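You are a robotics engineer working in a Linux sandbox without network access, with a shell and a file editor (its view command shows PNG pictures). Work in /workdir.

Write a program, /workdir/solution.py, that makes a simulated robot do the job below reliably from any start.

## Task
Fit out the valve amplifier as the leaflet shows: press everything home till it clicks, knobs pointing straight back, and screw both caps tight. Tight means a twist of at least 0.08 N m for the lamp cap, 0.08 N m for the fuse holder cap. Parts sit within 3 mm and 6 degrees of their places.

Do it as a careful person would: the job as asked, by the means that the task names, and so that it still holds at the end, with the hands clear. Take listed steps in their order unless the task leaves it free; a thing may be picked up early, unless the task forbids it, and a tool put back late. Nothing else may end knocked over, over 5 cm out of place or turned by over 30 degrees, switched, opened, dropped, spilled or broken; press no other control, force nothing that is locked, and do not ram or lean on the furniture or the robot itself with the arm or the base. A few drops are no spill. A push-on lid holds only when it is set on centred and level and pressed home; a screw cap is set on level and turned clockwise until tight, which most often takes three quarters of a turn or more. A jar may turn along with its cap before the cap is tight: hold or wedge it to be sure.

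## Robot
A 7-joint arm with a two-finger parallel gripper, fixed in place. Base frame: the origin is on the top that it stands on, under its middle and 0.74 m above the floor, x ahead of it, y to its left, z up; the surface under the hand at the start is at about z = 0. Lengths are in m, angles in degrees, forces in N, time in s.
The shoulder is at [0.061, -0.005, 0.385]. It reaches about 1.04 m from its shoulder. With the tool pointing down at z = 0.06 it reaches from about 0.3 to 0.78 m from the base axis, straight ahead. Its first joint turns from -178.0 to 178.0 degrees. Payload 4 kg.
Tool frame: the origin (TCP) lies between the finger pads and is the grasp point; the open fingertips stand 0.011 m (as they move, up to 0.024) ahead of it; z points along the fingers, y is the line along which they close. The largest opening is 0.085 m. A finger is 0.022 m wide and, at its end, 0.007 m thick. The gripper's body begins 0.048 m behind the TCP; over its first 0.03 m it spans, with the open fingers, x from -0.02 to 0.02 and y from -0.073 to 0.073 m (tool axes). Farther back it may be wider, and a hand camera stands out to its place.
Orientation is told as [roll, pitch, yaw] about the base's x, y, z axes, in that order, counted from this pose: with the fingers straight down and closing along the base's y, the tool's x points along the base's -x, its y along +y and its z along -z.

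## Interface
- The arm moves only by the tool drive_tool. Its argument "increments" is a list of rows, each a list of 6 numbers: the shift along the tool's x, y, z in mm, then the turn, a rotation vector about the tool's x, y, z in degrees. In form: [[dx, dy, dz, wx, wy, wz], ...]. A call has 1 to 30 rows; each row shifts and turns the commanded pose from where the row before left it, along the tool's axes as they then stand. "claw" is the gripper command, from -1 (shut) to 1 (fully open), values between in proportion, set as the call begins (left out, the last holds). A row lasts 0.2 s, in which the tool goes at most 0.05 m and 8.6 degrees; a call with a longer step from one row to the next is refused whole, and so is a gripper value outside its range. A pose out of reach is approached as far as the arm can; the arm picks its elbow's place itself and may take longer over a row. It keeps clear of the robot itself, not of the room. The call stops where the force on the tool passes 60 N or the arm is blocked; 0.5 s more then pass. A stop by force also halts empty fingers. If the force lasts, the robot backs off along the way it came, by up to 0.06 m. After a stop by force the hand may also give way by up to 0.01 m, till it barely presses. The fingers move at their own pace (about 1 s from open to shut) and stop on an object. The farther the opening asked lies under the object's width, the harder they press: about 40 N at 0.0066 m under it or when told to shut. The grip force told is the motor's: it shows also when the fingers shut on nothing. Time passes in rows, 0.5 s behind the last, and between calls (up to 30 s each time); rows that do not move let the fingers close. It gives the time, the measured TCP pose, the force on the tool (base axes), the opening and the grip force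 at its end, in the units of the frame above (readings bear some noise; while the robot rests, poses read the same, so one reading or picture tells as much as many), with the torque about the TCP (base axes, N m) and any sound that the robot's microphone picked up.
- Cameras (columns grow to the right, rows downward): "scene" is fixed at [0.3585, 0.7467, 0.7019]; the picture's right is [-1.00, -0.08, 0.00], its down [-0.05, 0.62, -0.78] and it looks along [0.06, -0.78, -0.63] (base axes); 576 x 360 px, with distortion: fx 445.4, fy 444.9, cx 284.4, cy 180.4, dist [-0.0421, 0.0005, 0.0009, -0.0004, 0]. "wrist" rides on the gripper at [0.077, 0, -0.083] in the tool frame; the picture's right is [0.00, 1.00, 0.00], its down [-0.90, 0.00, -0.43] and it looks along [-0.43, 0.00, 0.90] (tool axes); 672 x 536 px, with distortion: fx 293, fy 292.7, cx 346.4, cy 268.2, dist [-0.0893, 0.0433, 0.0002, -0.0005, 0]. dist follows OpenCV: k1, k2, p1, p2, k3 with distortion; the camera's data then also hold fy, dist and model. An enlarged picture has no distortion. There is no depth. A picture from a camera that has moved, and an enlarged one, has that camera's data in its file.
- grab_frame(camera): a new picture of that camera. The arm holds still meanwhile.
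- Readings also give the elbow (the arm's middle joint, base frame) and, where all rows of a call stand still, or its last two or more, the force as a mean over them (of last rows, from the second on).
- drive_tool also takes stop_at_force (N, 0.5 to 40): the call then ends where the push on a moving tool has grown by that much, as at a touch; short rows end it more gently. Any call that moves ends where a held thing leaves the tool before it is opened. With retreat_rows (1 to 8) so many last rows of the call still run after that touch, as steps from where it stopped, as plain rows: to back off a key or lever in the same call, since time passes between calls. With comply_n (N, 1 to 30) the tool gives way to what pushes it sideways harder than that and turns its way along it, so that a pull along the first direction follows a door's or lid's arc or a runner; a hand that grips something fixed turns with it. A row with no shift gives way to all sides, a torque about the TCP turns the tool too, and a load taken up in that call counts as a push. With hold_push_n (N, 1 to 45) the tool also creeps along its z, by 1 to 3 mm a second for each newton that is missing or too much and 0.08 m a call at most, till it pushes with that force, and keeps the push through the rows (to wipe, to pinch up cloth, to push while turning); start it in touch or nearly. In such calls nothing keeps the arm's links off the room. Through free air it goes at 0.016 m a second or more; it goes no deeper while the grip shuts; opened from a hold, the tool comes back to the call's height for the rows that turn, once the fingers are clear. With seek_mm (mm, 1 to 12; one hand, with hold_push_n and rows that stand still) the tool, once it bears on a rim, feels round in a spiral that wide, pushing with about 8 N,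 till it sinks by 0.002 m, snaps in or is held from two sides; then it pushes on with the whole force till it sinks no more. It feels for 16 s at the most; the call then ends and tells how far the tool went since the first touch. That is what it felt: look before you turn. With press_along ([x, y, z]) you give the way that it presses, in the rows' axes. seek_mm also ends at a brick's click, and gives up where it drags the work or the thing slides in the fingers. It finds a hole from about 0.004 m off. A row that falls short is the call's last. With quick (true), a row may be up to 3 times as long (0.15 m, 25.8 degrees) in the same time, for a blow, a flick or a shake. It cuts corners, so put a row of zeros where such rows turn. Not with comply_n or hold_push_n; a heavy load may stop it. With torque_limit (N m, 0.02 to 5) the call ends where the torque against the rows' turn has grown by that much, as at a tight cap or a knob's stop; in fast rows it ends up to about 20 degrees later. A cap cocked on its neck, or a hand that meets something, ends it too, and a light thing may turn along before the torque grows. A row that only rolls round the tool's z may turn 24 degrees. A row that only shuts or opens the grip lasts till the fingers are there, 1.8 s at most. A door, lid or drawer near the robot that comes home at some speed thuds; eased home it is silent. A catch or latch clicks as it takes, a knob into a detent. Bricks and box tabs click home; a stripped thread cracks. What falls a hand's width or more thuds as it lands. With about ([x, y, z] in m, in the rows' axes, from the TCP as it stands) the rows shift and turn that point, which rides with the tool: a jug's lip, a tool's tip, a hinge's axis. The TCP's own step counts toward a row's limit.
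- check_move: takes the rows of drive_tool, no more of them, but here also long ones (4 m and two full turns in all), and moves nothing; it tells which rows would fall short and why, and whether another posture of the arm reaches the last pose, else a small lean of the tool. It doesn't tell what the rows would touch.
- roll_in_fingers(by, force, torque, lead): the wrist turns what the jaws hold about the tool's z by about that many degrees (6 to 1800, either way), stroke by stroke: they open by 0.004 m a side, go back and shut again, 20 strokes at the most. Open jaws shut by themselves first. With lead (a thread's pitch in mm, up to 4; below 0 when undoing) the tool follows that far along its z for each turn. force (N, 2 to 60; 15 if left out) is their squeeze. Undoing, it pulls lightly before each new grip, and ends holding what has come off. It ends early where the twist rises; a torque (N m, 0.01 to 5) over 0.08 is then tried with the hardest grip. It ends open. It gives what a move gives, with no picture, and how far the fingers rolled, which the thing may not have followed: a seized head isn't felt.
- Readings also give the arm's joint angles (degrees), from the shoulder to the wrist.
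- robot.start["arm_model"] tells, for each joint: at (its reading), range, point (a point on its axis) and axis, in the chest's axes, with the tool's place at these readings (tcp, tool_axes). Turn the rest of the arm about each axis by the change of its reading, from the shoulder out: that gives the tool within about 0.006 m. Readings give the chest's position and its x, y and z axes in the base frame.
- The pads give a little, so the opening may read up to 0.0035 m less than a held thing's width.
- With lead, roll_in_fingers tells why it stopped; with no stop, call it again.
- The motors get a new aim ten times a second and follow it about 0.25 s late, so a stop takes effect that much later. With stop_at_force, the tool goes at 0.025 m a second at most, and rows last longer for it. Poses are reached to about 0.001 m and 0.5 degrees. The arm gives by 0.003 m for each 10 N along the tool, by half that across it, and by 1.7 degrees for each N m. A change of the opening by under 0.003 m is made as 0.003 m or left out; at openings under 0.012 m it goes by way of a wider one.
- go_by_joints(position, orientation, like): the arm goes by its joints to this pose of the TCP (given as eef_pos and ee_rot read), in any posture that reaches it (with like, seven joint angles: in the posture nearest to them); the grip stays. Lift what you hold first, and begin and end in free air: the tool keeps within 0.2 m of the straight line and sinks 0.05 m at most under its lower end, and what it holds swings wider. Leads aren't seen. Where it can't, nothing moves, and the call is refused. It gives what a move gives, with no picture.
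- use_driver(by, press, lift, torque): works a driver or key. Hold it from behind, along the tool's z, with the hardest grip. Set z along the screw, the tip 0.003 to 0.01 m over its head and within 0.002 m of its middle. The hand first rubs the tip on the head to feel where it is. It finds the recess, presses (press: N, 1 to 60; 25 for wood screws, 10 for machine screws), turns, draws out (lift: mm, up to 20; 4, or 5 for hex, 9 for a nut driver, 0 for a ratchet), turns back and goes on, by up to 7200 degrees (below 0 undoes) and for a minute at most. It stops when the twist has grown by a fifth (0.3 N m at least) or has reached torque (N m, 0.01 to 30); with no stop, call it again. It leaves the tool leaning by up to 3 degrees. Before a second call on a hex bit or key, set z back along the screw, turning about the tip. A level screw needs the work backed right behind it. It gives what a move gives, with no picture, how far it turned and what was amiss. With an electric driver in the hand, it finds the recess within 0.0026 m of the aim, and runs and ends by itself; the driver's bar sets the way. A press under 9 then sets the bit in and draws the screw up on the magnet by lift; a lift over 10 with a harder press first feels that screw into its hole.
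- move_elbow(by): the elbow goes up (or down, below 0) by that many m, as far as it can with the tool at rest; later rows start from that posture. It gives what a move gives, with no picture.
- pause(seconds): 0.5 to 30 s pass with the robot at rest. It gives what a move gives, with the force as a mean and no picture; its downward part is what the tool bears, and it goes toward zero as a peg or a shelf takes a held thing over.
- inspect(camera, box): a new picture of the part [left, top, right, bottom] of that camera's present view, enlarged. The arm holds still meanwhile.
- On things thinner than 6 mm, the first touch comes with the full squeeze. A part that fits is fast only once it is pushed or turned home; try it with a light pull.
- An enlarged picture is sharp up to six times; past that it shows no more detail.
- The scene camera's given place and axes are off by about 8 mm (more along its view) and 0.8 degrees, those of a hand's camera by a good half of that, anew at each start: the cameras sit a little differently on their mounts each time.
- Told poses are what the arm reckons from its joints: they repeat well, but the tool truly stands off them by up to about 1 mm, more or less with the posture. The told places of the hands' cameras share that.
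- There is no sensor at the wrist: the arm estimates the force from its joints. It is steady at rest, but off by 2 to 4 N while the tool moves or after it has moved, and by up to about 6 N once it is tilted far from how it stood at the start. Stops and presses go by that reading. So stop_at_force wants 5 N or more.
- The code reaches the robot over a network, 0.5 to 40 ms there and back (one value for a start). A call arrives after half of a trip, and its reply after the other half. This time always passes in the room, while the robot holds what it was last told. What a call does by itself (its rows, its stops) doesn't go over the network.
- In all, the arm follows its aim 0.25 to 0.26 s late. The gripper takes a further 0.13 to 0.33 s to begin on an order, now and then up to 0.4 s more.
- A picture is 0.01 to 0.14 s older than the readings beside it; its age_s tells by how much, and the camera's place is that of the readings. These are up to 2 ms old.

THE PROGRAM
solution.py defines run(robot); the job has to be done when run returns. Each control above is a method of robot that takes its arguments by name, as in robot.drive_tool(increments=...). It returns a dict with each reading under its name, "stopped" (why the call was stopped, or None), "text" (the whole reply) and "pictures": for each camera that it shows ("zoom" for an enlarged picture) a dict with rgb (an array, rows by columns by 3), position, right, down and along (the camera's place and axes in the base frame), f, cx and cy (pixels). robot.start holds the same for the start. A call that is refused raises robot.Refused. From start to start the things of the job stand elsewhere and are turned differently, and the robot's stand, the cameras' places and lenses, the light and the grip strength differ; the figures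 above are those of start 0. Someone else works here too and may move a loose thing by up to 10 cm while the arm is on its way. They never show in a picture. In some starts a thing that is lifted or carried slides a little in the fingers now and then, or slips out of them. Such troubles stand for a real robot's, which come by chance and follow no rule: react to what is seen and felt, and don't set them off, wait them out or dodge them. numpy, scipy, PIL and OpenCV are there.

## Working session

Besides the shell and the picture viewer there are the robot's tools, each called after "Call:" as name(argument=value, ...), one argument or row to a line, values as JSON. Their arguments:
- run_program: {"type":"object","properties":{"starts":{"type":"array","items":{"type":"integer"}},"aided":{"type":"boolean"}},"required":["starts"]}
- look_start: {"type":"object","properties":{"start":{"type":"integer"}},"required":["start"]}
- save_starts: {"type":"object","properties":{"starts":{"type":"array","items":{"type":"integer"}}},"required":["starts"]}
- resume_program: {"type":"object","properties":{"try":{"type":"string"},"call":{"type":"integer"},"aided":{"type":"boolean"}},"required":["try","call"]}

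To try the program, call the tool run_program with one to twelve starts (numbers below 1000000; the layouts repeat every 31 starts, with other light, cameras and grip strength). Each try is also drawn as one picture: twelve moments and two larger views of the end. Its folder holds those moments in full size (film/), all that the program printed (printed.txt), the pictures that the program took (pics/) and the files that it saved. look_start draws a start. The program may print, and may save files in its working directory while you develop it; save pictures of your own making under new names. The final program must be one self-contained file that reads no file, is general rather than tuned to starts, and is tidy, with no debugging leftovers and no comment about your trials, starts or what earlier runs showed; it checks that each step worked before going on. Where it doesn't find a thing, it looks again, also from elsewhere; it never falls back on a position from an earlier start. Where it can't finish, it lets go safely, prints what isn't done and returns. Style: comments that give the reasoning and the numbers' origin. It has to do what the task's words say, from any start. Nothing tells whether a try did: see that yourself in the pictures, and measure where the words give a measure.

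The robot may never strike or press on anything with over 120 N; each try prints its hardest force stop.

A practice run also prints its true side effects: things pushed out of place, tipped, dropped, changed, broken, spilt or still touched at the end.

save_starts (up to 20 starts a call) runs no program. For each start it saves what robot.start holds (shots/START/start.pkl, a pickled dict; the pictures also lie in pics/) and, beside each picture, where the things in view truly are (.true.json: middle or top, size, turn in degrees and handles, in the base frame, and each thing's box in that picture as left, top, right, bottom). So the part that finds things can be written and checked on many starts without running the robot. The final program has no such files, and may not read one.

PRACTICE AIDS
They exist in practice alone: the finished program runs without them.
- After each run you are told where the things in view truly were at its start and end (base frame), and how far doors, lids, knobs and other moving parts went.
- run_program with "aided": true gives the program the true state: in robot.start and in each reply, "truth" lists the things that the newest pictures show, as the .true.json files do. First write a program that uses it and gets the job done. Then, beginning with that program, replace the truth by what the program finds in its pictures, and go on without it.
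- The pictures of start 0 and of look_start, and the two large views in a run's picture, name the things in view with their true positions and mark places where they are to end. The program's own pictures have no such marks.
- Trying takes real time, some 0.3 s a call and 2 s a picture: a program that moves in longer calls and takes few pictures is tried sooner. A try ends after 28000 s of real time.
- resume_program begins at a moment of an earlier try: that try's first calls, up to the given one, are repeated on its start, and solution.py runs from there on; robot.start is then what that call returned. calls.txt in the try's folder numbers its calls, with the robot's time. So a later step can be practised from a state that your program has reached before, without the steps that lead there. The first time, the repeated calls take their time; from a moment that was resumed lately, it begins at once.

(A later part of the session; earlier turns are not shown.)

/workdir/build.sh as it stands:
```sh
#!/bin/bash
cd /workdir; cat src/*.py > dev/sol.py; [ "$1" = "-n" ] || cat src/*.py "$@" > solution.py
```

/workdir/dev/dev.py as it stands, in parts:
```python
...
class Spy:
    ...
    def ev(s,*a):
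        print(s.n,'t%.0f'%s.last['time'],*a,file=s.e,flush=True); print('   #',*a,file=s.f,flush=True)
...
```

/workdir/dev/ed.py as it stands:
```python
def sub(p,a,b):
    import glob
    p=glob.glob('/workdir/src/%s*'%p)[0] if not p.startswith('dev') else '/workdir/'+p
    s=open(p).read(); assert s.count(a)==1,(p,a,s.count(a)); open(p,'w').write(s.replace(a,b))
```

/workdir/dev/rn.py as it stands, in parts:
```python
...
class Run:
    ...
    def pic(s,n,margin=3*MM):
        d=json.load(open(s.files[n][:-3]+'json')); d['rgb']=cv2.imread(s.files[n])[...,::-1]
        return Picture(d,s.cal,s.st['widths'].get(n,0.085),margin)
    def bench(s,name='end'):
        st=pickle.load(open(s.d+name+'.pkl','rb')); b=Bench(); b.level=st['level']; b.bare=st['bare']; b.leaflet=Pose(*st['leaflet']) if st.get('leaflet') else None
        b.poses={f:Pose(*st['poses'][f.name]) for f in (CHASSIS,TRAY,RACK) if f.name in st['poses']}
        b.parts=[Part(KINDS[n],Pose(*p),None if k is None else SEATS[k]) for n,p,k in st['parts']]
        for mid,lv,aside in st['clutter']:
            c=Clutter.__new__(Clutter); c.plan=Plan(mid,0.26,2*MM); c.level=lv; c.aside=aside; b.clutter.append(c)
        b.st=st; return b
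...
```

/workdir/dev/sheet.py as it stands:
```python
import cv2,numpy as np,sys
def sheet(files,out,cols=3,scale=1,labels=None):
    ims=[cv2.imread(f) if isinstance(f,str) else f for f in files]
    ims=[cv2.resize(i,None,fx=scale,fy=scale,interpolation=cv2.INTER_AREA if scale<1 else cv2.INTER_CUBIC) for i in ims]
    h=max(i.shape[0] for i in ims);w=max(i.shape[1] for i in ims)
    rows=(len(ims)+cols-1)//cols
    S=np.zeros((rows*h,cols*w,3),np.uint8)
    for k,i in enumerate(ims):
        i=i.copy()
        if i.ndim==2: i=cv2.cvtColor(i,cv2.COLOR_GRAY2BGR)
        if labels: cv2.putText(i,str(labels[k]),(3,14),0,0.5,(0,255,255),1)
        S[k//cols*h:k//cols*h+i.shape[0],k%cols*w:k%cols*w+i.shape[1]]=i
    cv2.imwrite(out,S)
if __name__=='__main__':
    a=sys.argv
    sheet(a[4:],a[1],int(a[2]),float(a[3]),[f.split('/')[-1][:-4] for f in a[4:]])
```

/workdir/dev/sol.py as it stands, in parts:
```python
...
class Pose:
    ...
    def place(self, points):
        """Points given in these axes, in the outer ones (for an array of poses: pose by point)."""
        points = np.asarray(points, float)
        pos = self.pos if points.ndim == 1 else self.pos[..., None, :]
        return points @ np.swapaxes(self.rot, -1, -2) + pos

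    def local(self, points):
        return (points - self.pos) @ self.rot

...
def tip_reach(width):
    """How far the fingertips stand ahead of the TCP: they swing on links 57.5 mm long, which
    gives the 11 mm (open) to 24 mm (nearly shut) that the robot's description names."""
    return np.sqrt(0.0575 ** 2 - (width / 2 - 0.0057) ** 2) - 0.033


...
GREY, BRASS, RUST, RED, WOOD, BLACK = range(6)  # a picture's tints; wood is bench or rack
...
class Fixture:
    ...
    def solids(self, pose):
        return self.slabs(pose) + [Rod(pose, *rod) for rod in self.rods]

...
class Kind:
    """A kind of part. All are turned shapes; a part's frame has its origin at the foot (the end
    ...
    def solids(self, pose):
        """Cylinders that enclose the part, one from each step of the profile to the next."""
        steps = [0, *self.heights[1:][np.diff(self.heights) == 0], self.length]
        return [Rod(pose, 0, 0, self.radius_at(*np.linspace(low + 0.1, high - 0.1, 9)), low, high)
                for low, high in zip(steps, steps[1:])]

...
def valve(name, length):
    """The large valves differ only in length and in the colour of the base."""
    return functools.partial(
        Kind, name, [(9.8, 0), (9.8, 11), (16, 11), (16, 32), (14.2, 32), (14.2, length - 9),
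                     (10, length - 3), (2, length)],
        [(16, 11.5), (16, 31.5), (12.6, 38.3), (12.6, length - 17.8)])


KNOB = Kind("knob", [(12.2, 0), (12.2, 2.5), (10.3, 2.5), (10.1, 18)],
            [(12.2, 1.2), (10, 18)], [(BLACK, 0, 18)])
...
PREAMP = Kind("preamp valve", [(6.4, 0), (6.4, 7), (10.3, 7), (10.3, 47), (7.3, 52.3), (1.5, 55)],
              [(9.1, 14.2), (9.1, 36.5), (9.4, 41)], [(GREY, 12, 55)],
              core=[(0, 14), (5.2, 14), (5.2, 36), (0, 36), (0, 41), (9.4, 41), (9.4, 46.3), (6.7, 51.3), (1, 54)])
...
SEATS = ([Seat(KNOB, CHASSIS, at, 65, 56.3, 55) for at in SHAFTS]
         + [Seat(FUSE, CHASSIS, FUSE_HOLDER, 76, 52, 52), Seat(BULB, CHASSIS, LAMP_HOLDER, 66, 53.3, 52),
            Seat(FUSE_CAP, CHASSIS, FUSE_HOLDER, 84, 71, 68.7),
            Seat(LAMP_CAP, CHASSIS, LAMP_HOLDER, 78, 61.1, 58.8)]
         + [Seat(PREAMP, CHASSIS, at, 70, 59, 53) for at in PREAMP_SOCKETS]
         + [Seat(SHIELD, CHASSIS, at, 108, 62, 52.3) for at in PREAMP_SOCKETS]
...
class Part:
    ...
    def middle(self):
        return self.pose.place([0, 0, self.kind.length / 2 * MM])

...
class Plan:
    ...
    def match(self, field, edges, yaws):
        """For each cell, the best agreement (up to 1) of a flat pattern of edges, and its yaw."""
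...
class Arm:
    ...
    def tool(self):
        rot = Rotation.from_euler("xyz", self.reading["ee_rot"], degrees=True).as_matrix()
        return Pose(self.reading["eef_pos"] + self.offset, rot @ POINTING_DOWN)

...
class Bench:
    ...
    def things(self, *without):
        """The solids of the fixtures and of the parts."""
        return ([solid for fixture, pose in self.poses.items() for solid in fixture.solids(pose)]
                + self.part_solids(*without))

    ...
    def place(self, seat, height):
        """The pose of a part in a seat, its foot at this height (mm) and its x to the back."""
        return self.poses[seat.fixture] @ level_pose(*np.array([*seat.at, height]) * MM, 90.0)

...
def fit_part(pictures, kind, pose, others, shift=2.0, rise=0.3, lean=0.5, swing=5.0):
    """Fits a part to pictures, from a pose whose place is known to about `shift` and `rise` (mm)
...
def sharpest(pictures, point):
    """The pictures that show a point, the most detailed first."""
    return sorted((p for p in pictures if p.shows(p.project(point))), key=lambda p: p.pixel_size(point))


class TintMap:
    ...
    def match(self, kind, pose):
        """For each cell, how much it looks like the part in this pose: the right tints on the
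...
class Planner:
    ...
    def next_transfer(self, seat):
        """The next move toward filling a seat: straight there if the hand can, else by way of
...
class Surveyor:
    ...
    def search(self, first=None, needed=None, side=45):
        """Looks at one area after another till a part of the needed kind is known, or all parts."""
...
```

View /workdir/view/a.png

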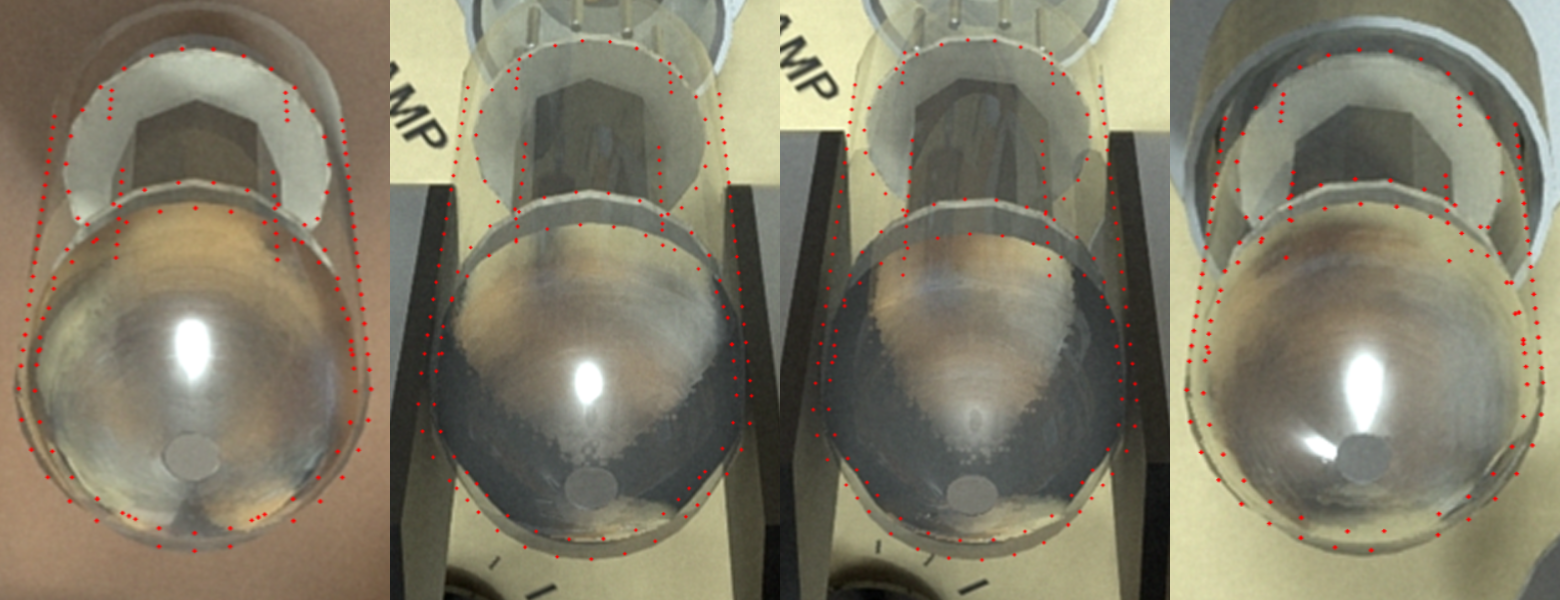

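```bash
cd /workdir/dev; python3 - <<'E'
from ed import sub
sub('35','''core=[(0, 14), (5.2, 14), (5.2, 36), (0, 36), (0, 41), (9.4, 41), (9.4, 46.3), (6.7, 51.3), (1, 54)])''','''core=[(0, 12), (8.5, 12), (8.5, 14), (5.2, 14), (5.2, 36), (0, 36), (0, 41), (9.4, 41),
                    (9.4, 46.3), (6.9, 51.6), (1, 54)])''')
sub('35','''def valve(name, length):
    """The large valves differ only in length and in the colour of the base."""
    return functools.partial(
        Kind, name, [(9.8, 0), (9.8, 11), (16, 11), (16, 32), (14.2, 32), (14.2, length - 9),
                     (10, length - 3), (2, length)],
        [(16, 11.5), (16, 31.5), (12.6, 38.3), (12.6, length - 17.8)])
''','''def large_valve(name, top, tint):
    """These differ only in length and in the tint of the base. In the glass are a dark anode between
    two mica discs, and a silvered dome."""
    base = [(9.8, 0), (9.8, 11), (16, 11), (16, 32)]
    return Kind(name, base + [(14.2, 32), (14.2, top - 9), (10, top - 3), (2, top)],
                [(16, 11.5), (16, 31.5), (12.6, 38.3), (12.6, top - 17.8), (13.1, top - 13.3)],
                [(tint, 11, 32), (GREY, 36, top)],
                core=base + [(0, 32), (0, 38), (7.2, 38), (7.2, top - 18), (0, top - 18), (0, top - 13.3),
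                             (13.1, top - 13.3), (13.1, top - 9.3), (9.3, top - 3.8), (1, top - 1)])
''')
sub('35','''POWER = valve("power valve", 81)([(BLACK, 11, 32), (GREY, 36, 81)])
RECTIFIER = valve("rectifier", 91)([(RUST, 11, 32), (GREY, 36, 91)])''','''POWER, RECTIFIER = large_valve("power valve", 81, BLACK), large_valve("rectifier", 91, RUST)''')
E
cd ..; ./build.sh -n; cd dev; (python3 e7.py sol_old "power valve" rectifier "lamp cap" shield > /tmp/a.txt &  python3 e7.py sol "power valve" rectifier "lamp cap" shield "preamp valve" > /tmp/b.txt; wait); grep -v min /tmp/a.txt; echo; cat /tmp/b.txt;  grep -A4 "PLAN \(power\|rect\)" ../runs/022_start1/ev.txt | grep -e held -e glance | head -6
```

```text
power valve glance 27 spread/err/dz/tilt/edges/tints
 med [ 0.02  1.27 -0.01  0.15  0.86  0.83] 
 p90 [ 0.05  2.12 -0.    0.22  0.91  0.89] 
 max [0.06 3.3  0.   0.23 0.91 0.92] 
power valve held 18 spread/err/dz/tilt/edges/tints
 med [0.37 1.16 0.1  1.35 0.78 0.83] 
 p90 [1.06 2.27 1.33 1.77 0.84 0.9 ] 
 max [1.25 2.78 1.5  2.08 0.86 0.92] 
rectifier glance 17 spread/err/dz/tilt/edges/tints
 med [ 0.02  1.17 -0.    0.15  0.81  0.74] 
 p90 [0.03 2.83 0.01 0.19 0.86 0.79] 
 max [6.42 5.62 0.03 0.27 0.89 0.81] 
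rectifier held 9 spread/err/dz/tilt/edges/tints
 med [ 0.64  1.19 -0.24  1.72  0.67  0.88] 
 p90 [0.91 1.8  0.56 1.9  0.75 0.92] 
 max [0.92 2.25 0.72 2.13 0.83 0.96] 
shield glance 30 spread/err/dz/tilt/edges/tints
 med [ 0.02  1.22 -0.07  0.16  0.87  0.73] 
 p90 [ 0.2   2.17 -0.02  0.24  0.96  0.92] 
 max [4.97 7.57 0.05 0.64 0.97 0.99] 
shield held 28 spread/err/dz/tilt/edges/tints
 med [ 0.21  1.55 -0.16  0.52  0.86  0.55] 
 p90 [1.66 2.25 0.46 2.51 0.92 0.8 ] 
 max [2.78 3.2  1.31 4.37 0.97 0.88] 

power valve glance 27 spread/err/dz/tilt/edges/tints
 med [ 0.02  1.24 -0.01  0.26  0.75  0.84] 
 p90 [0.03 2.08 0.03 0.4  0.78 0.89] 
 max [0.04 3.33 0.05 0.47 0.79 0.92] 
 min [ 0.01  0.18 -0.06  0.09  0.68  0.64]
power valve held 18 spread/err/dz/tilt/edges/tints
 med [0.15 1.15 0.36 1.29 0.67 0.84] 
 p90 [1.02 2.16 1.39 1.96 0.71 0.91] 
 max [1.62 2.6  1.76 2.04 0.72 0.92] 
 min [ 0.04  0.37 -0.51  0.12  0.5   0.68]
rectifier glance 17 spread/err/dz/tilt/edges/tints
 med [0.02 1.14 0.01 0.25 0.7  0.74] 
 p90 [0.04 2.   0.06 0.53 0.76 0.79] 
 max [0.43 3.76 0.11 0.58 0.78 0.82] 
 min [ 0.01  0.5  -0.02  0.06  0.63  0.65]
rectifier held 9 spread/err/dz/tilt/edges/tints
 med [0.52 1.21 0.03 1.72 0.58 0.89] 
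 p90 [0.92 1.85 0.64 2.33 0.64 0.93] 
 max [1.06 1.99 0.74 2.93 0.67 0.96] 
 min [ 0.02  0.36 -0.5   0.36  0.48  0.78]
shield glance 30 spread/err/dz/tilt/edges/tints
 med [ 0.02  1.22 -0.07  0.16  0.87  0.73] 
 p90 [ 0.2   2.17 -0.02  0.24  0.96  0.92] 
 max [4.97 7.57 0.05 0.64 0.97 0.99] 
 min [ 0.01  0.14 -0.15  0.04  0.53  0.11]
shield held 28 spread/err/dz/tilt/edges/tints
 med [ 0.21  1.55 -0.16  0.52  0.86  0.55] 
 p90 [1.66 2.25 0.46 2.51 0.92 0.8 ] 
 max [2.78 3.2  1.31 4.37 0.97 0.88] 
 min [ 0.04  0.37 -0.96  0.05  0.45  0.21]
preamp valve glance 33 spread/err/dz/tilt/edges/tints
 med [0.04 1.32 0.02 0.14 0.73 0.78] 
 p90 [0.36 2.3  0.03 0.22 0.78 0.85] 
 max [1.15 2.83 0.04 0.28 0.86 0.87] 
 min [ 0.02  0.3  -0.01  0.04  0.5   0.67]
preamp valve held 30 spread/err/dz/tilt/edges/tints
 med [1.1  2.01 0.49 1.53 0.67 0.91] 
 p90 [2.95 2.98 1.21 3.3  0.79 0.94] 
 max [4.29 3.63 1.61 4.86 0.86 0.96] 
 min [ 0.1   0.37 -1.37  0.17  0.45  0.83]
725 t1124  glance power valve 80/70 d (-0.0 0.3 -0.0) a0.2 z8.7  T(1.1 0.4 -0.8)/0 
733 t1136  held 77/87 d (-1.1 -0.9 -1.6) a0.2  TAKEN T(0.7 0.3 -1.8)/0
746 t1150  glance power valve 79/79 d (0.2 0.2 -0.0) a0.2 z8.6  T(1.8 -0.0 -0.9)/0 
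754 t1163  held 82/84 d (-0.3 -0.4 0.2) a0.2  TAKEN T(1.8 -0.1 -0.5)/0
767 t1177  glance rectifier 76/81 d (0.3 -0.0 0.0) a0.2 z8.7  T(2.2 -0.1 -0.8)/0 
775 t1191  held 64/83 d (-0.7 -0.1 0.4) a1.9  TAKEN T(2.2 -0.3 -0.1)/0
```

```bash
cd /workdir/dev; python3 e8.py "power valve" 22:1 725 733; cp ../view/a.png /tmp/1.png; python3 e8.py rectifier 22:1 767 775; python3 -c "
import cv2,numpy as np; cv2.imwrite('../view/a.png',np.hstack([cv2.imread('/tmp/1.png'),cv2.imread('../view/a.png')]))"
```

```text
725 False [1.1 0.1 0. ] 0.2 0.71
733 True [1.1 0.7 0.4] 0.1 0.61
767 False [ 2.2 -0.  -0. ] 0.1 0.69
775 True [0.5 0.2 0.1] 1.4 0.5
```

View /workdir/view/a.png

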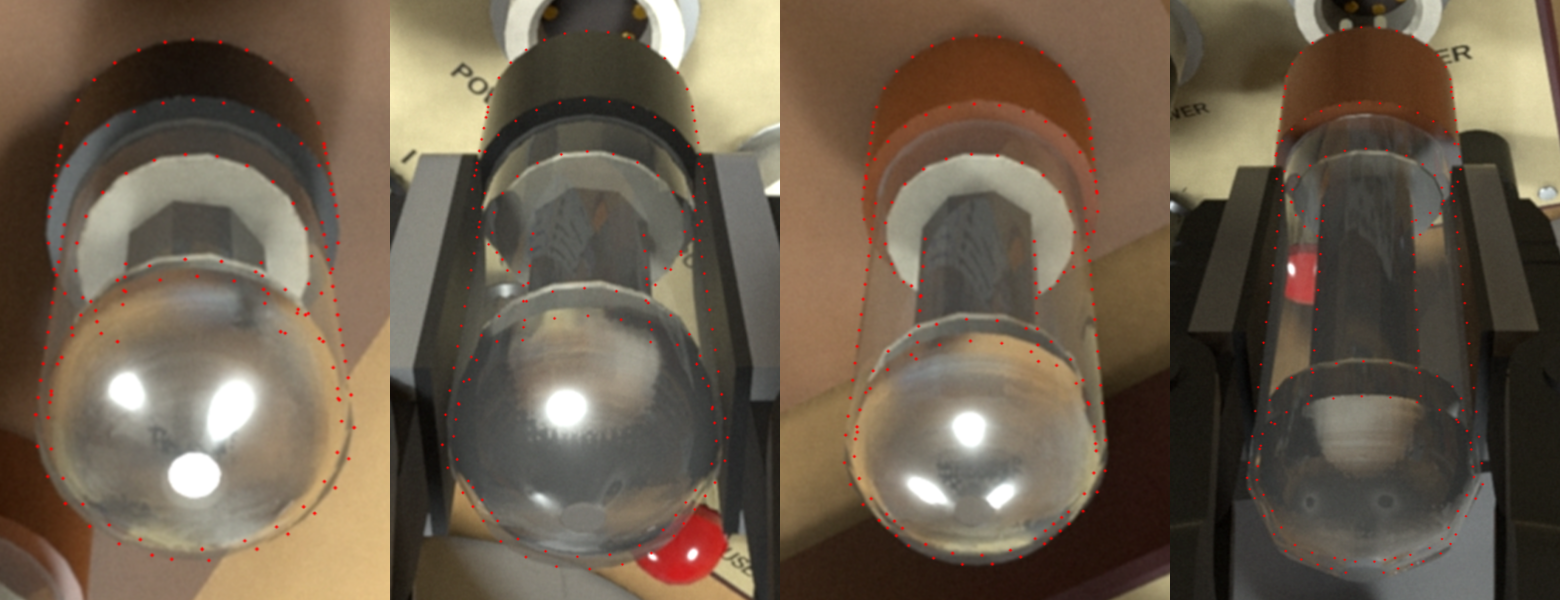

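```bash
cd /workdir/dev; python3 - <<'E'
from ed import sub
sub('35',', (12.6, top - 17.8), (13.1, top - 13.3)],',', (12.6, top - 17.8)],')
import glob,re,collections,numpy as np
ex=collections.defaultdict(list); gl=collections.defaultdict(list)
for f in sorted(glob.glob('../runs/02[012]_*/ev.txt')):
    for l in open(f):
        if m:=re.search(r'examine (.*?) \(.* (\d+)/(-?\d+) (ok|NO)',l): ex[m[1]].append((int(m[2])*int(m[3]),m[2]+'/'+m[3]+('' if m[4]=='ok' else 'N')))
        if m:=re.search(r'glance (.*?) (\d+)/(\d+) d.* z(\S+)',l): gl[m[1]].append((int(m[2]),m[2]+'/'+m[3]+('F' if 'FAIL' in l else '')+('s' if float(m[4])>45 else '')))
for k,v in ex.items(): print('EX',k,len(v),' '.join(s for _,s in sorted(v)[:14]))
for k,v in gl.items(): print('GL',k,len(v),' '.join(s for _,s in sorted(v)[:24]))
E
cd ..; ./build.sh -n; cat > dev/e9.py <<'E'
# phantom scores: fit parts into empty seats in calibration/held pictures
from rn import *
import re
out=collections.defaultdict(list)
for d in sorted(glob.glob('../runs/022_*/')):
    R=Run('22:'+re.search(r'start(\d+)',d)[1]); b=R.bench(sorted(glob.glob(d+'s[0-9]*.pkl'))[0][-9:-4]); b.parts=[]
    ns=[int(m[1]) for l in open(d+'ev.txt') if (m:=re.match(r'(\d+) \S+  glance knob .*z5',l))]
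    Ps=[R.pic(n) for n in sorted(R.files)[1:7]]
    for seat in SEATS[::1]:
        if seat.kind is KNOB and seat is not SEATS[2]: continue
        pose=b.place(seat,seat.snug); P=sharpest(Ps,pose.pos)
        S=fit_part(P[:1],seat.kind,pose,b.things(),shift=1.5,rise=1,lean=2); S4=fit_part(P[:4],seat.kind,pose,b.things(),lean=2)
        out[seat.kind.name].append((S.edges,S.tints,S.score,S4.edges,S4.tints,S4.score))
for k,v in out.items(): print(k,np.median(v,0).round(2),np.max(v,0).round(2))
R=Run('22:2'); b=R.bench('t0614')
for n in (604,638,665,695,786):
    S=fit_part([R.pic(n)],PREAMP,b.place(SEATS[11],59),[s for f,p in b.poses.items() for s in f.solids(p)],shift=1.5,rise=1,lean=2); print(n,round(S.edges,2),round(S.tints,2))
E
cd dev; python3 e9.py
```

```text
EX shield 32 46/88 48/88 64/73 54/88 74/79 77/78 77/78 74/82 70/87 72/86 75/84 75/84 69/92 74/86
EX preamp valve 24 53/81 66/79 65/88 75/78 70/84 69/88 73/84 74/84 73/86 75/85 71/90 78/82 76/85 77/84
EX bulb 91 10/0N 14/0N 3/3N 4/7N 19/2N 16/4N 24/3N 26/4N 26/4N 24/5N 13/12N 14/13N 12/20N 12/21N
EX rectifier 3 76/80 77/80 78/80
EX power valve 1 78/85
EX lamp cap 1 77/86
EX knob 2 74/57 82/69
GL knob 236 35/6F 39/21 65/74 67/66 67/72 67/72 67/75 67/86 68/70 68/72 68/74 70/70 70/86 71/70 71/81 72/73 72/75 72/79 72/82 72/86s 72/87 72/89s 73/76 74/64
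GL fuse 36 67/44 73/17 76/17 76/18 77/18 77/19 78/29 78/29 78/40 80/21 82/22 82/29 83/17 84/45 85/72s 87/28 88/71s 88/71s 88/78s 89/20 89/22 89/23 89/71s 90/67s
GL bulb 114 11/0F 12/0F 15/0F 25/0F 27/8F 33/0F 33/1F 36/0F 37/0F 37/9F 39/68 39/70 39/9F 43/67 44/6Fs 47/29 54/62 59/87 75/85 75/88 76/85 78/85 79/77 81/83
GL fuse cap 47 87/68 87/74 88/74 89/41s 89/50 90/43s 90/53s 90/54 90/58 90/59 90/65s 91/44s 91/61 91/66s 91/73s 92/50s 92/57 92/58s 92/61s 92/64 93/46s 93/53 93/54s 93/58s
GL lamp cap 45 65/36 69/46s 70/33 70/36s 70/42 71/33 71/36s 71/38s 72/34 73/35 73/39 73/41 74/45 74/94 75/34s 75/68s 76/44 76/64s 77/33 77/35s 77/35s 78/32s 78/35 78/38s
GL preamp valve 142 21/5F 32/33s 33/11F 33/28s 33/39s 33/47s 34/62 37/35s 37/86 39/63 41/37 41/37s 41/50s 46/27s 47/24s 51/43 51/50 53/44 53/87 54/44s 58/76 60/79 61/84 63/78
GL shield 123 13/47F 14/21F 37/31s 37/74s 40/4F 45/59s 45/72s 46/46s 46/54s 47/67s 50/22s 50/64s 52/55s 54/34s 57/35s 58/75 58/89 60/90 65/84 66/38 66/95 67/80 68/69 68/93
GL power valve 42 73/79 75/82 76/86s 76/88s 77/84s 77/85s 77/91s 78/70s 79/79 79/81s 79/83s 79/86s 80/70 80/71 80/80 80/85s 81/78 81/86s 82/81s 82/85s 82/86s 83/88s 84/80 84/87s
GL rectifier 25 61/76s 66/76 70/84 72/72s 73/76 76/81 78/80s 79/72s 79/72s 79/77 80/66s 81/72s 81/87 82/61 82/76s 82/78s 82/80 83/69 84/70s 85/88 86/77 87/80 87/83 88/76s
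knob [0.22 0.   0.   0.17 0.   0.  ] [0.27 0.01 0.   0.19 0.01 0.  ]
fuse [0.58 0.9  0.52 0.36 0.79 0.29] [0.64 0.96 0.57 0.43 0.82 0.35]
bulb [0.84 0.02 0.01 0.46 0.08 0.04] [0.91 0.02 0.02 0.57 0.13 0.06]
fuse cap [0.3  0.19 0.05 0.25 0.3  0.08] [0.49 0.54 0.26 0.32 0.34 0.09]
lamp cap [0.28 0.01 0.   0.26 0.01 0.  ] [0.47 0.01 0.   0.32 0.01 0.  ]
preamp valve [0.17 0.43 0.07 0.13 0.33 0.04] [0.37 0.77 0.28 0.21 0.58 0.09]
shield [0.18 0.24 0.05 0.16 0.29 0.05] [0.31 0.65 0.13 0.24 0.44 0.11]
power valve [0.16 0.15 0.02 0.15 0.19 0.03] [0.29 0.27 0.07 0.18 0.27 0.05]
rectifier [0.17 0.16 0.03 0.12 0.07 0.01] [0.27 0.19 0.05 0.15 0.1  0.01]
604 0.53 0.81
638 0.31 0.46
665 0.14 0.32
695 0.34 0.35
786 0.18 0.49
```

```bash
cd /workdir; sed -n '/^331 /,/^338 /p;/^444 /,/^452 /p;/^482 /,/^488 /p;/^559 /,/^578 /p' runs/022_start28/log.txt | cut -c1-200; python3 dev/rn.py 4 0.55 22:28 257 290 331 338 445 482 559 569
```

```text
331 inspect
   #  glance bulb 94/91 d (-0.1 -0.5 -0.0) a0.4 z5.5   
332 drive incre=6 stop_=7.0 t 489.7 [217.1, -228.1, 49.9] [0, -15, -175] F [-0.5, 1.0, 0.9] Tz 0.22 w 5.5 0 q [-42, 48, 3, 130, 38, 14, 10]  
333 drive incre=2 stop_=7.0 t 490.8 [216.8, -227.4, 43.5] [0, -15, -175] F [0.3, 1.3, 1.0] Tz 0.21 w 5.5 0 q [-41, 50, 3, 130, 38, 14, 10]  
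334 drive incre=2 stop_=7.0 t 491.7 [217.3, -228.3, 38.5] [0, -15, -175] F [0.8, 0.7, 0.9] Tz 0.26 w 5.5 0 q [-41, 51, 4, 129, 38, 13, 10]  
335 drive incre=6 hold_=6.0 t 493.4 [218.5, -229.3, 31.9] [0, -15, -175] F [1.3, -0.7, 3.2] Tz 0.21 w 6.0 1 q [-40, 52, 5, 129, 39, 12, 10]  
336 drive incre=12 hold_=6.0 t 495.6 [186.6, -221.7, 33.6] [0, -15, -175] F [0.4, 2.2, 0.5] Tz 0.03 w 10.1 1 q [-39, 52, 10, 134, 41, 5, 10]  stopped in row 9: the force on the tool passed its limit a
   # STOP stopped in row 9: the force on the tool passed its limit at 60 N (the readings are from after the stop); the c
337 drive incre=4 t 496.9 [187.9, -222.9, 73.1] [0, -15, -175] F [-0.4, 0.7, 0.0] Tz 0.17 w 6.0 0 q [-43, 44, 4, 135, 40, 13, 12]  
338 inspect
444 drive incre=5 t 652.7 [22.8, -408.2, 67.4] [0, 52, -119] F [1.0, 2.2, -0.1] Tz 0.25 w 23.3 0 q [-113, 81, -24, 54, 7, 97, 157]  
445 inspect
   #  glance bulb 93/90 d (-0.3 -0.6 -0.0) a0.4 z5.7   
446 drive incre=6 stop_=7.0 t 654.5 [22.5, -410.2, 39.2] [0, 52, -118] F [0.7, 2.5, -0.1] Tz 0.11 w 23.3 0 q [-113, 84, -23, 52, 8, 96, 158]  
447 drive incre=2 stop_=7.0 t 655.4 [23.0, -410.1, 32.3] [0, 52, -118] F [0.6, 2.6, -0.1] Tz 0.22 w 23.3 0 q [-112, 84, -23, 51, 8, 96, 158]  
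448 drive incre=2 stop_=7.0 t 656.3 [22.8, -410.7, 28.7] [0, 52, -118] F [0.9, 2.9, -0.4] Tz 0.24 w 23.3 0 q [-112, 85, -23, 50, 8, 97, 158]  
449 drive incre=1 claw=-1.0 t 657.8 [22.8, -410.6, 28.6] [0, 52, -118] F [1.2, 2.6, -0.3] Tz 0.26 w 0.0 29 q [-112, 85, -23, 50, 8, 97, 158]  
450 drive incre=1 claw=-0.45 t 659.1 [22.8, -410.6, 28.6] [0, 52, -118] F [1.2, 2.6, -0.4] Tz 0.27 w 22.8 0 q [-112, 85, -23, 50, 8, 97, 158]  
451 drive incre=5 t 660.6 [22.9, -410.0, 69.0] [0, 52, -118] F [0.8, 3.4, -1.7] Tz -0.04 w 22.8 0 q [-113, 81, -24, 54, 7, 98, 157]  
   # TROUBLE the fingers did not get hold of the bulb
452 drive incre=5 t 662.2 [23.1, -410.7, 160.2] [0, 52, -118] F [1.3, 2.6, -1.2] Tz -0.01 w 22.8 0 q [-114, 72, -25, 57, 5, 103, 155]  
482 inspect
   #  glance bulb 96/90 d (-0.2 -0.5 -0.0) a0.2 z5.5   
483 drive incre=6 stop_=7.0 t 700.6 [30.3, -396.8, 41.7] [0, 43, -121] F [1.3, 2.1, -0.5] Tz 0.31 w 22.8 0 q [-115, 75, -24, 69, 9, 79, 154]  
484 drive incre=2 stop_=7.0 t 701.5 [30.3, -397.2, 33.5] [0, 43, -121] F [1.7, 2.0, -0.3] Tz 0.0 w 22.8 0 q [-115, 76, -24, 69, 9, 79, 154]  
485 drive incre=2 stop_=7.0 t 702.4 [30.4, -396.9, 29.9] [0, 43, -120] F [1.7, 1.6, -0.1] Tz 0.38 w 22.8 0 q [-115, 76, -24, 69, 9, 79, 154]  
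486 drive incre=1 claw=-1.0 t 704.0 [30.4, -396.8, 29.8] [0, 43, -120] F [1.9, 1.4, 0.4] Tz 0.27 w 0.0 32 q [-115, 76, -24, 69, 9, 79, 154]  
487 drive incre=1 claw=-0.46 t 705.3 [30.4, -396.8, 29.8] [0, 43, -120] F [1.8, 1.4, 0.4] Tz 0.26 w 22.8 0 q [-115, 76, -24, 69, 9, 79, 154]  
488 drive incre=5 t 706.8 [29.7, -396.9, 69.4] [0, 43, -120] F [1.3, 1.5, 0.0] Tz 0.17 w 22.8 0 q [-116, 72, -25, 71, 9, 81, 154]  
559 inspect
   #  glance bulb 97/58 d (-0.7 -1.8 -0.1) a0.1 z5.7   
560 drive incre=6 stop_=7.0 t 807.2 [55.0, -375.6, 41.5] [0, -43, 79] F [1.0, 2.0, 0.6] Tz 0.49 w 23.5 0 q [-96, 71, -2, 73, -3, 78, -5]  
561 drive incre=2 stop_=7.0 t 808.1 [56.9, -375.2, 34.3] [0, -43, 80] F [1.5, 1.8, 0.2] Tz 0.34 w 23.5 0 q [-95, 72, -2, 73, -3, 78, -5]  
562 drive incre=2 stop_=7.0 t 809.1 [54.9, -374.6, 29.6] [0, -43, 79] F [1.5, 2.1, 0.4] Tz 0.21 w 23.5 0 q [-95, 72, -2, 72, -3, 78, -5]  
563 drive incre=1 claw=-1.0 t 810.4 [54.9, -374.6, 29.8] [0, -43, 79] F [1.4, 2.2, 0.9] Tz 0.23 w 8.4 40 q [-95, 72, -2, 72, -3, 78, -5]  
   #  grip w8.4/11.0 f40 off (-0.5 0.8 0.0)
564 drive incre=4 t 811.7 [55.1, -374.9, 50.5] [0, -43, 79] F [1.1, 2.2, -0.3] Tz 0.09 w 8.4 39 q [-96, 70, -3, 73, -2, 79, -6]  
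565 drive incre=30 t 818.3 [264.3, 23.1, 131.0] [-21, 40, -85] F [0.9, 1.0, 0.1] Tz 0.29 w 8.4 39 q [-64, 73, -62, 121, 34, 57, 82]  
566 drive incre=4 t 819.6 [226.5, 78.2, 141.4] [0, 45, -45] F [1.5, 1.2, 0.5] Tz 0.48 w 8.4 40 q [-57, 77, -69, 128, 41, 56, 92]  
567 go_by  t 823.1 [227.1, 78.1, 140.6] [0, 45, -45] F [0.9, 1.7, 1.0] Tz 0.29 w 8.4 40 q [-35, 52, -30, 128, -4, 42, 146]  
568 drive incre=1 t 823.9 [227.7, 79.0, 110.9] [0, 45, -46] F [1.0, 1.5, 0.5] Tz 0.42 w 8.4 40 q [-34, 57, -28, 128, -2, 37, 146]  
569 inspect
   #  held 91/36 d (-1.9 1.6 1.8) a6.2  TAKEN 
570 grab_frame
   #  refit s0.86 (-0.5 0.5 0.0) 0.18
571 drive incre=2 t 825.0 [226.2, 79.2, 107.6] [0, 38, -45] F [1.2, 1.7, 0.7] Tz 0.39 w 8.4 40 q [-31, 53, -27, 132, -2, 30, 144]  
572 drive incre=2 t 825.9 [226.9, 79.6, 101.7] [0, 39, -46] F [1.3, 0.4, 5.8] Tz 0.49 w 8.4 40 q [-31, 54, -27, 132, -2, 30, 144]  
573 drive incre=5 stop_=7.0 t 826.9 [226.9, 79.7, 101.7] [0, 39, -46] F [1.2, 0.9, 2.1] Tz 0.46 w 8.4 40 q [-31, 54, -27, 132, -1, 30, 144]  stopped in row 2: the force on the tool changed by as much 
574 drive incre=2 t 827.8 [227.1, 79.5, 110.1] [0, 39, -46] F [0.8, 0.9, 0.5] Tz 0.36 w 8.4 40 q [-32, 53, -28, 132, -2, 31, 144]  
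575 inspect
   #  held 87/45 d (-0.2 0.3 0.6) a0.4  TAKEN 
576 drive incre=2 t 828.7 [226.7, 79.3, 106.4] [0, 38, -46] F [0.4, 1.0, 1.6] Tz 0.34 w 8.4 40 q [-32, 54, -28, 132, -1, 30, 144]  
577 drive incre=2 t 829.6 [227.3, 79.0, 100.7] [0, 38, -45] F [0.2, 1.4, 1.7] Tz 0.32 w 0.0 32 q [-31, 54, -27, 132, -1, 29, 144]  stopped in row 2: the held thing left the tool; the commanded pose is
   # STOP stopped in row 2: the held thing left the tool; the commanded pose is now the measured one
   # TROUBLE the part slipped out of the fingers
578 drive incre=4 t 830.9 [227.0, 78.8, 160.5] [0, 38, -46] F [0.2, 1.3, 0.3] Tz 0.35 w 0.0 33 q [-34, 44, -32, 132, -4, 39, 142]  
```

View /workdir/view/a.png

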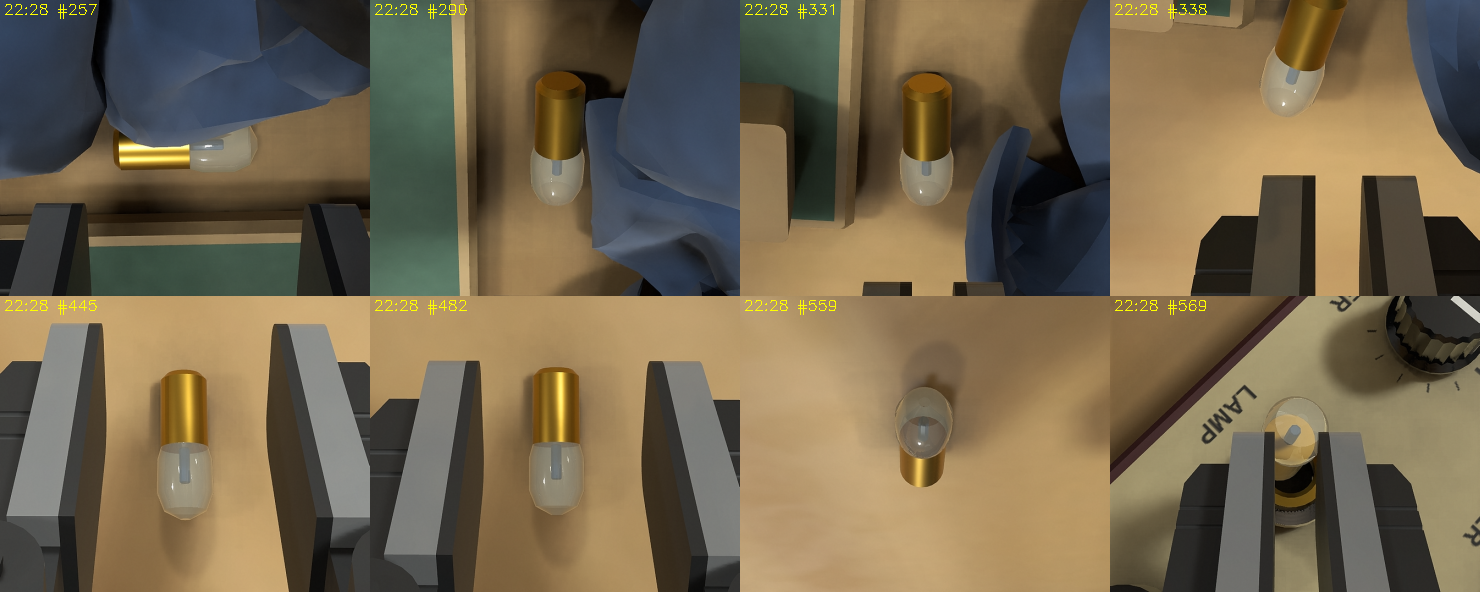

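```bash
cd /workdir; ./build.sh -n; cat > dev/e10.py <<'E'
from rn import *
R=Run('22:28')
for n in ('p0441','p0478','p0554'):
    b=R.bench(n); pl=Planner(b); T=pl.next_transfer(SEATS[7]); tool=T.part.pose@T.grip
    tip=tip_reach(T.width); c=tool.place([[0.011,0,tip],[-0.011,0,tip]])
    print(n,T.cost,(tool.pos*1e3).round(1),'corners z',(c[:,2]*1e3).round(1),'in part',(T.part.pose.local(c)*1e3).round(1).tolist(),'axis z',T.part.middle[2])
P=R.pic(482); print(P.tool.pos)
E
cd dev; python3 e10.py; grep '^48[01] ' ../runs/022_start28/log.txt; cd ..; for s in 0 5 9 17 22 1 2; do echo "-- $s"; sed -n '/seat 7 /,/seat 8 /p' runs/022_start$s/ev.txt | grep -v -e glance -e refit -e "== seat" | cut -c1-110; done
```

```text
p0441 6.479461792098446 [  22.6 -408.2   27.1] corners z [20.6  3.3] in part [[-14.8, -0.0, 6.6], [2.7, -0.0, 19.9]] axis z 0.005913074628424354
p0478 6.472677976558314 [  30.1 -395.4   28.6] corners z [18.1  3.2] in part [[-12.3, -0.0, 5.5], [3.2, -0.0, 21.0]] axis z 0.006095791232921843
p0554 6.206356425901289 [  56.  -372.2   28.8] corners z [ 3.3 18.3] in part [[3.2, -0.0, 21.0], [-12.3, -0.0, 5.5]] axis z 0.00627776363969749
[ 0.03063778 -0.39500745  0.06878383]
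480 drive incre=12 t 697.8 [30.1, -397.1, 129.3] [0, 42, -120] F [0.6, 2.2, -1.3] Tz 0.0 w 22.8 0 q [-116, 66, -26, 72, 7, 85, 152]  
481 drive incre=2 t 698.8 [31.2, -395.9, 69.3] [0, 43, -120] F [1.0, 1.7, -0.3] Tz 0.13 w 22.8 0 q [-115, 72, -25, 71, 8, 81, 153]  
-- 0
270 t412 PLAN bulb (260 -271 5) LY115/89 c7.5 DRAG (15.0 -26.0 0.0) tilt15 cpu2
282 t433 TROUBLE the bulb is not where it should be
301 t454 study (273.7 -297.3) missing {'bulb': 1}
312 t477 examine bulb (271 -290 5) LY107/87 63/76 ok 
312 t477 PLAN bulb (271 -290 5) LY107/87 c7.8 a90 h13 tilt3 -> lay cpu3
320 t490  grip w10.5/11.0 f40 off (0.0 -0.3 0.6)
325 t499  held 95/63 d (-0.5 0.4 -0.6) a2.1  TAKEN 
330 t506 PLAN bulb (211 -420 4) LY-119/89 c6.9 a37 h13 tilt52 -> seat cpu2
338 t518  grip w10.5/11.0 f40 off (-0.0 0.1 0.0)
342 t526  held 84/77 d (-0.5 0.3 -0.6) a0.3  TAKEN 
347 t529  held 53/56 d (0.1 0.5 -0.2) a0.5  TAKEN 
347 t529  inserted foot (-1.1 -0.6 57.9) clicks 0
360 t545  top press True
-- 5
260 t400 PLAN bulb (167 -316 4) LY-27/87 c6.3 DRAG (-23.5 8.6 0.0) tilt0 cpu3
273 t425 PLAN bulb (144 -311 4) LY-28/88 c7.0 a45 h13 tilt43 -> seat cpu2
281 t438  grip w10.4/11.0 f40 off (0.7 0.2 0.1)
287 t454  held 89/87 d (-0.3 -0.9 -0.4) a1.2  TAKEN 
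292 t457  held 62/23 d (-0.3 -0.8 3.7) a1.5  TAKEN 
294 t459  held 91/88 d (0.0 -0.4 -3.9) a0.5  TAKEN 
298 t462  held 73/21 d (-0.7 0.1 -0.1) a1.0  TAKEN 
298 t462  inserted foot (-0.6 -0.7 57.7) clicks 0
314 t486  top press True
-- 9
269 t393 PLAN bulb (175 -178 4) LY-137/90 c5.8 a30 h13 tilt60 -> seat cpu2
277 t408  grip w10.5/11.0 f47 off (-0.1 0.3 -0.1)
281 t416  held 73/60 d (0.8 1.7 -0.0) a3.2  TAKEN 
287 t421  held 76/55 d (0.4 1.1 -0.1) a2.3  TAKEN 
292 t425  held 73/53 d (0.2 0.5 0.0) a1.5  TAKEN 
297 t429  held 74/53 d (0.2 0.6 -0.1) a1.3  TAKEN 
302 t434  held 74/56 d (0.5 0.4 0.3) a1.4  TAKEN 
307 t438  held 75/60 d (0.2 0.6 -0.2) a1.5  TAKEN 
312 t442  held 76/64 d (-0.1 -0.0 -0.0) a0.1  TAKEN 
312 t442 TROUBLE the bulb does not go in
314 t444  held 76/68 d (0.0 0.5 -0.1) a0.9  TAKEN 
320 t448  held 74/67 d (-0.5 -0.2 0.3) a0.3  TAKEN 
325 t452  held 71/64 d (-0.3 -0.7 0.3) a0.8  TAKEN 
330 t456  held 72/66 d (-0.5 -0.2 -0.2) a0.1  TAKEN 
335 t460  held 74/60 d (0.0 -0.2 -0.3) a0.1  TAKEN 
340 t465  held 69/59 d (-0.5 -0.5 0.0) a0.9  TAKEN 
345 t469  held 66/52 d (0.1 0.1 -0.8) a0.8  TAKEN 
345 t469 TROUBLE the bulb does not go in
348 t476  held 69/57 d (-0.4 -0.3 1.7) a0.4  TAKEN 
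365 t501 examine bulb (448 -152 14) up1 33/30 NO 
383 t519 study (277.1 472.9) missing {'bulb': 1}
402 t555 examine bulb (532 377 13) up0 21/56 NO 
421 t581 study (281.0 -165.1) missing {'bulb': 1}
432 t603 examine bulb (445 -150 5) LY166/87 85/80 ok 
432 t603 PLAN bulb (445 -150 5) LY166/87 c7.2 a90 h23 tilt3 -> lay cpu3
440 t616  grip w10.5/11.0 f47 off (-0.2 0.1 0.1)
445 t627  held 99/67 d (-1.2 0.4 0.3) a2.1  TAKEN 
450 t633 PLAN bulb (450 -150 4) LY-59/89 c6.6 a37 h13 tilt52 -> seat cpu2
458 t645  grip w10.5/11.0 f47 off (0.1 0.5 0.6)
462 t654  held 97/76 d (-1.2 -0.8 -0.0) a1.6  TAKEN 
467 t658  held 64/54 d (-0.1 -0.2 -0.2) a0.1  TAKEN 
467 t658  inserted foot (-0.3 -0.1 57.6) clicks 0
481 t675  top press True
-- 17
309 t453 PLAN bulb (133 -348 12) LY61/88 c7.4 a90 h23 tilt2 -> lay cpu3
318 t470  grip w10.5/11.0 f45 off (0.4 0.9 -0.2)
324 t483  held 98/57 d (0.5 -0.3 -0.5) a0.3  TAKEN 
329 t489 PLAN bulb (-90 -270 4) LY-151/87 c6.2 a30 h13 tilt57 -> seat cpu2
338 t506  grip w10.1/11.0 f45 off (-0.1 -0.1 -0.5)
342 t514  held 96/75 d (0.1 0.1 0.3) a0.4  TAKEN 
347 t518  held 57/67 d (-0.3 -0.1 -0.1) a0.0  TAKEN 
347 t518  inserted foot (-0.5 -0.0 57.4) clicks 0
360 t534  top press True
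-- 22
289 t405 PLAN bulb (175 -275 5) LY84/89 c6.2 DRAG (-2.6 -14.8 0.0) tilt0 cpu3
299 t422 STOP stopped in row 3: the force on the tool passed its limit at 60 N (the readings are from after th
301 t424 TROUBLE the bulb is not where it should be
319 t444 study (172.4 -289.9) missing {'bulb': 1}
332 t472 examine bulb (183 -289 5) LY82/89 67/75 ok 
332 t472 PLAN bulb (183 -289 5) LY82/89 c7.3 DRAG (-15.0 -26.0 0.0) tilt0 cpu3
344 t498 PLAN bulb (168 -313 5) LY82/89 c8.3 a90 h23 tilt1 -> lay cpu3
353 t518  grip w10.4/11.0 f43 off (0.2 0.3 0.2)
358 t528  held 98/69 d (-0.9 0.1 0.1) a0.9  TAKEN 
363 t534 PLAN bulb (30 -419 4) LY-59/89 c7.0 a45 h13 tilt44 -> seat cpu3
371 t549  grip w10.4/11.0 f43 off (-0.3 0.5 -0.7)
377 t564  held 70/91 d (-0.7 0.3 -0.4) a0.5  TAKEN 
382 t568  held 68/88 d (0.0 0.4 -0.2) a0.8  TAKEN 
382 t568  inserted foot (0.2 -0.0 57.0) clicks 0
394 t582  top press True
-- 1
257 t368 PLAN bulb (208 -185 21) up1 c1.6 a22 h17 tilt23 -> seat cpu1
265 t379  grip w9.9/11.0 f37 off (0.1 -0.4 0.1)
269 t384  held 95/83 d (-0.5 -0.7 -0.2) a0.2  TAKEN 
274 t388  held 43/52 d (0.2 0.5 -5.3) a0.6  TAKEN 
274 t388  inserted foot (-0.3 0.0 52.5) clicks 0
287 t402  top press True
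-- 2
263 t396 PLAN bulb (196 -205 12) LY-29/88 c12.3 a90 h30 tilt2 -> lay cpu3
264 t400  NOCROSS (210.6 -213.2 76.1) tilt2 [ -56.   42.    0.  143. -173.    7. -160.] [ 11.  30.  -7. 139.  
264 t400  NOCROSS (210.6 -213.2 76.1) tilt2 [ -56.   42.    0.  143. -173.    7. -160.] [ 11.  30.  -7. 139.  
266 t408  NOCROSS (210.6 -213.2 76.1) tilt2 [ -56.   42.    0.  143. -173.    7. -160.] [-52.  15.   3.  98.  
266 t408 TROUBLE the arm did not arrive
267 t410 PLAN bulb (196 -205 12) LY-29/88 c12.3 a75 h13 tilt32 -> lay cpu3
271 t419 TROUBLE the bulb is not where it should be
292 t447 study (196.8 -205.6) missing {'bulb': 1}
304 t475 examine bulb (180 -247 4) LY-19/87 71/69 ok 
304 t475 PLAN bulb (180 -247 4) LY-19/87 c6.8 DRAG (-14.8 2.6 0.0) tilt0 cpu4
316 t494 PLAN bulb (168 -241 4) LY-20/87 c7.8 a90 h25 tilt3 -> lay cpu3
325 t514  grip w10.0/11.0 f40 off (0.5 -0.4 0.1)
329 t520  held 97/72 d (-0.2 -0.8 0.1) a0.3  TAKEN 
334 t526 PLAN bulb (29 -390 4) LY-90/87 c6.5 a45 h13 tilt42 -> seat cpu2
342 t537  grip w10.3/11.0 f39 off (0.2 -0.1 -0.1)
348 t550  held 89/60 d (-0.6 -0.2 0.7) a0.1  TAKEN 
353 t554  held 95/61 d (0.3 -0.3 0.3) a1.9  TAKEN 
353 t554  inserted foot (-0.1 -0.4 57.3) clicks 0
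367 t576  top press True
```

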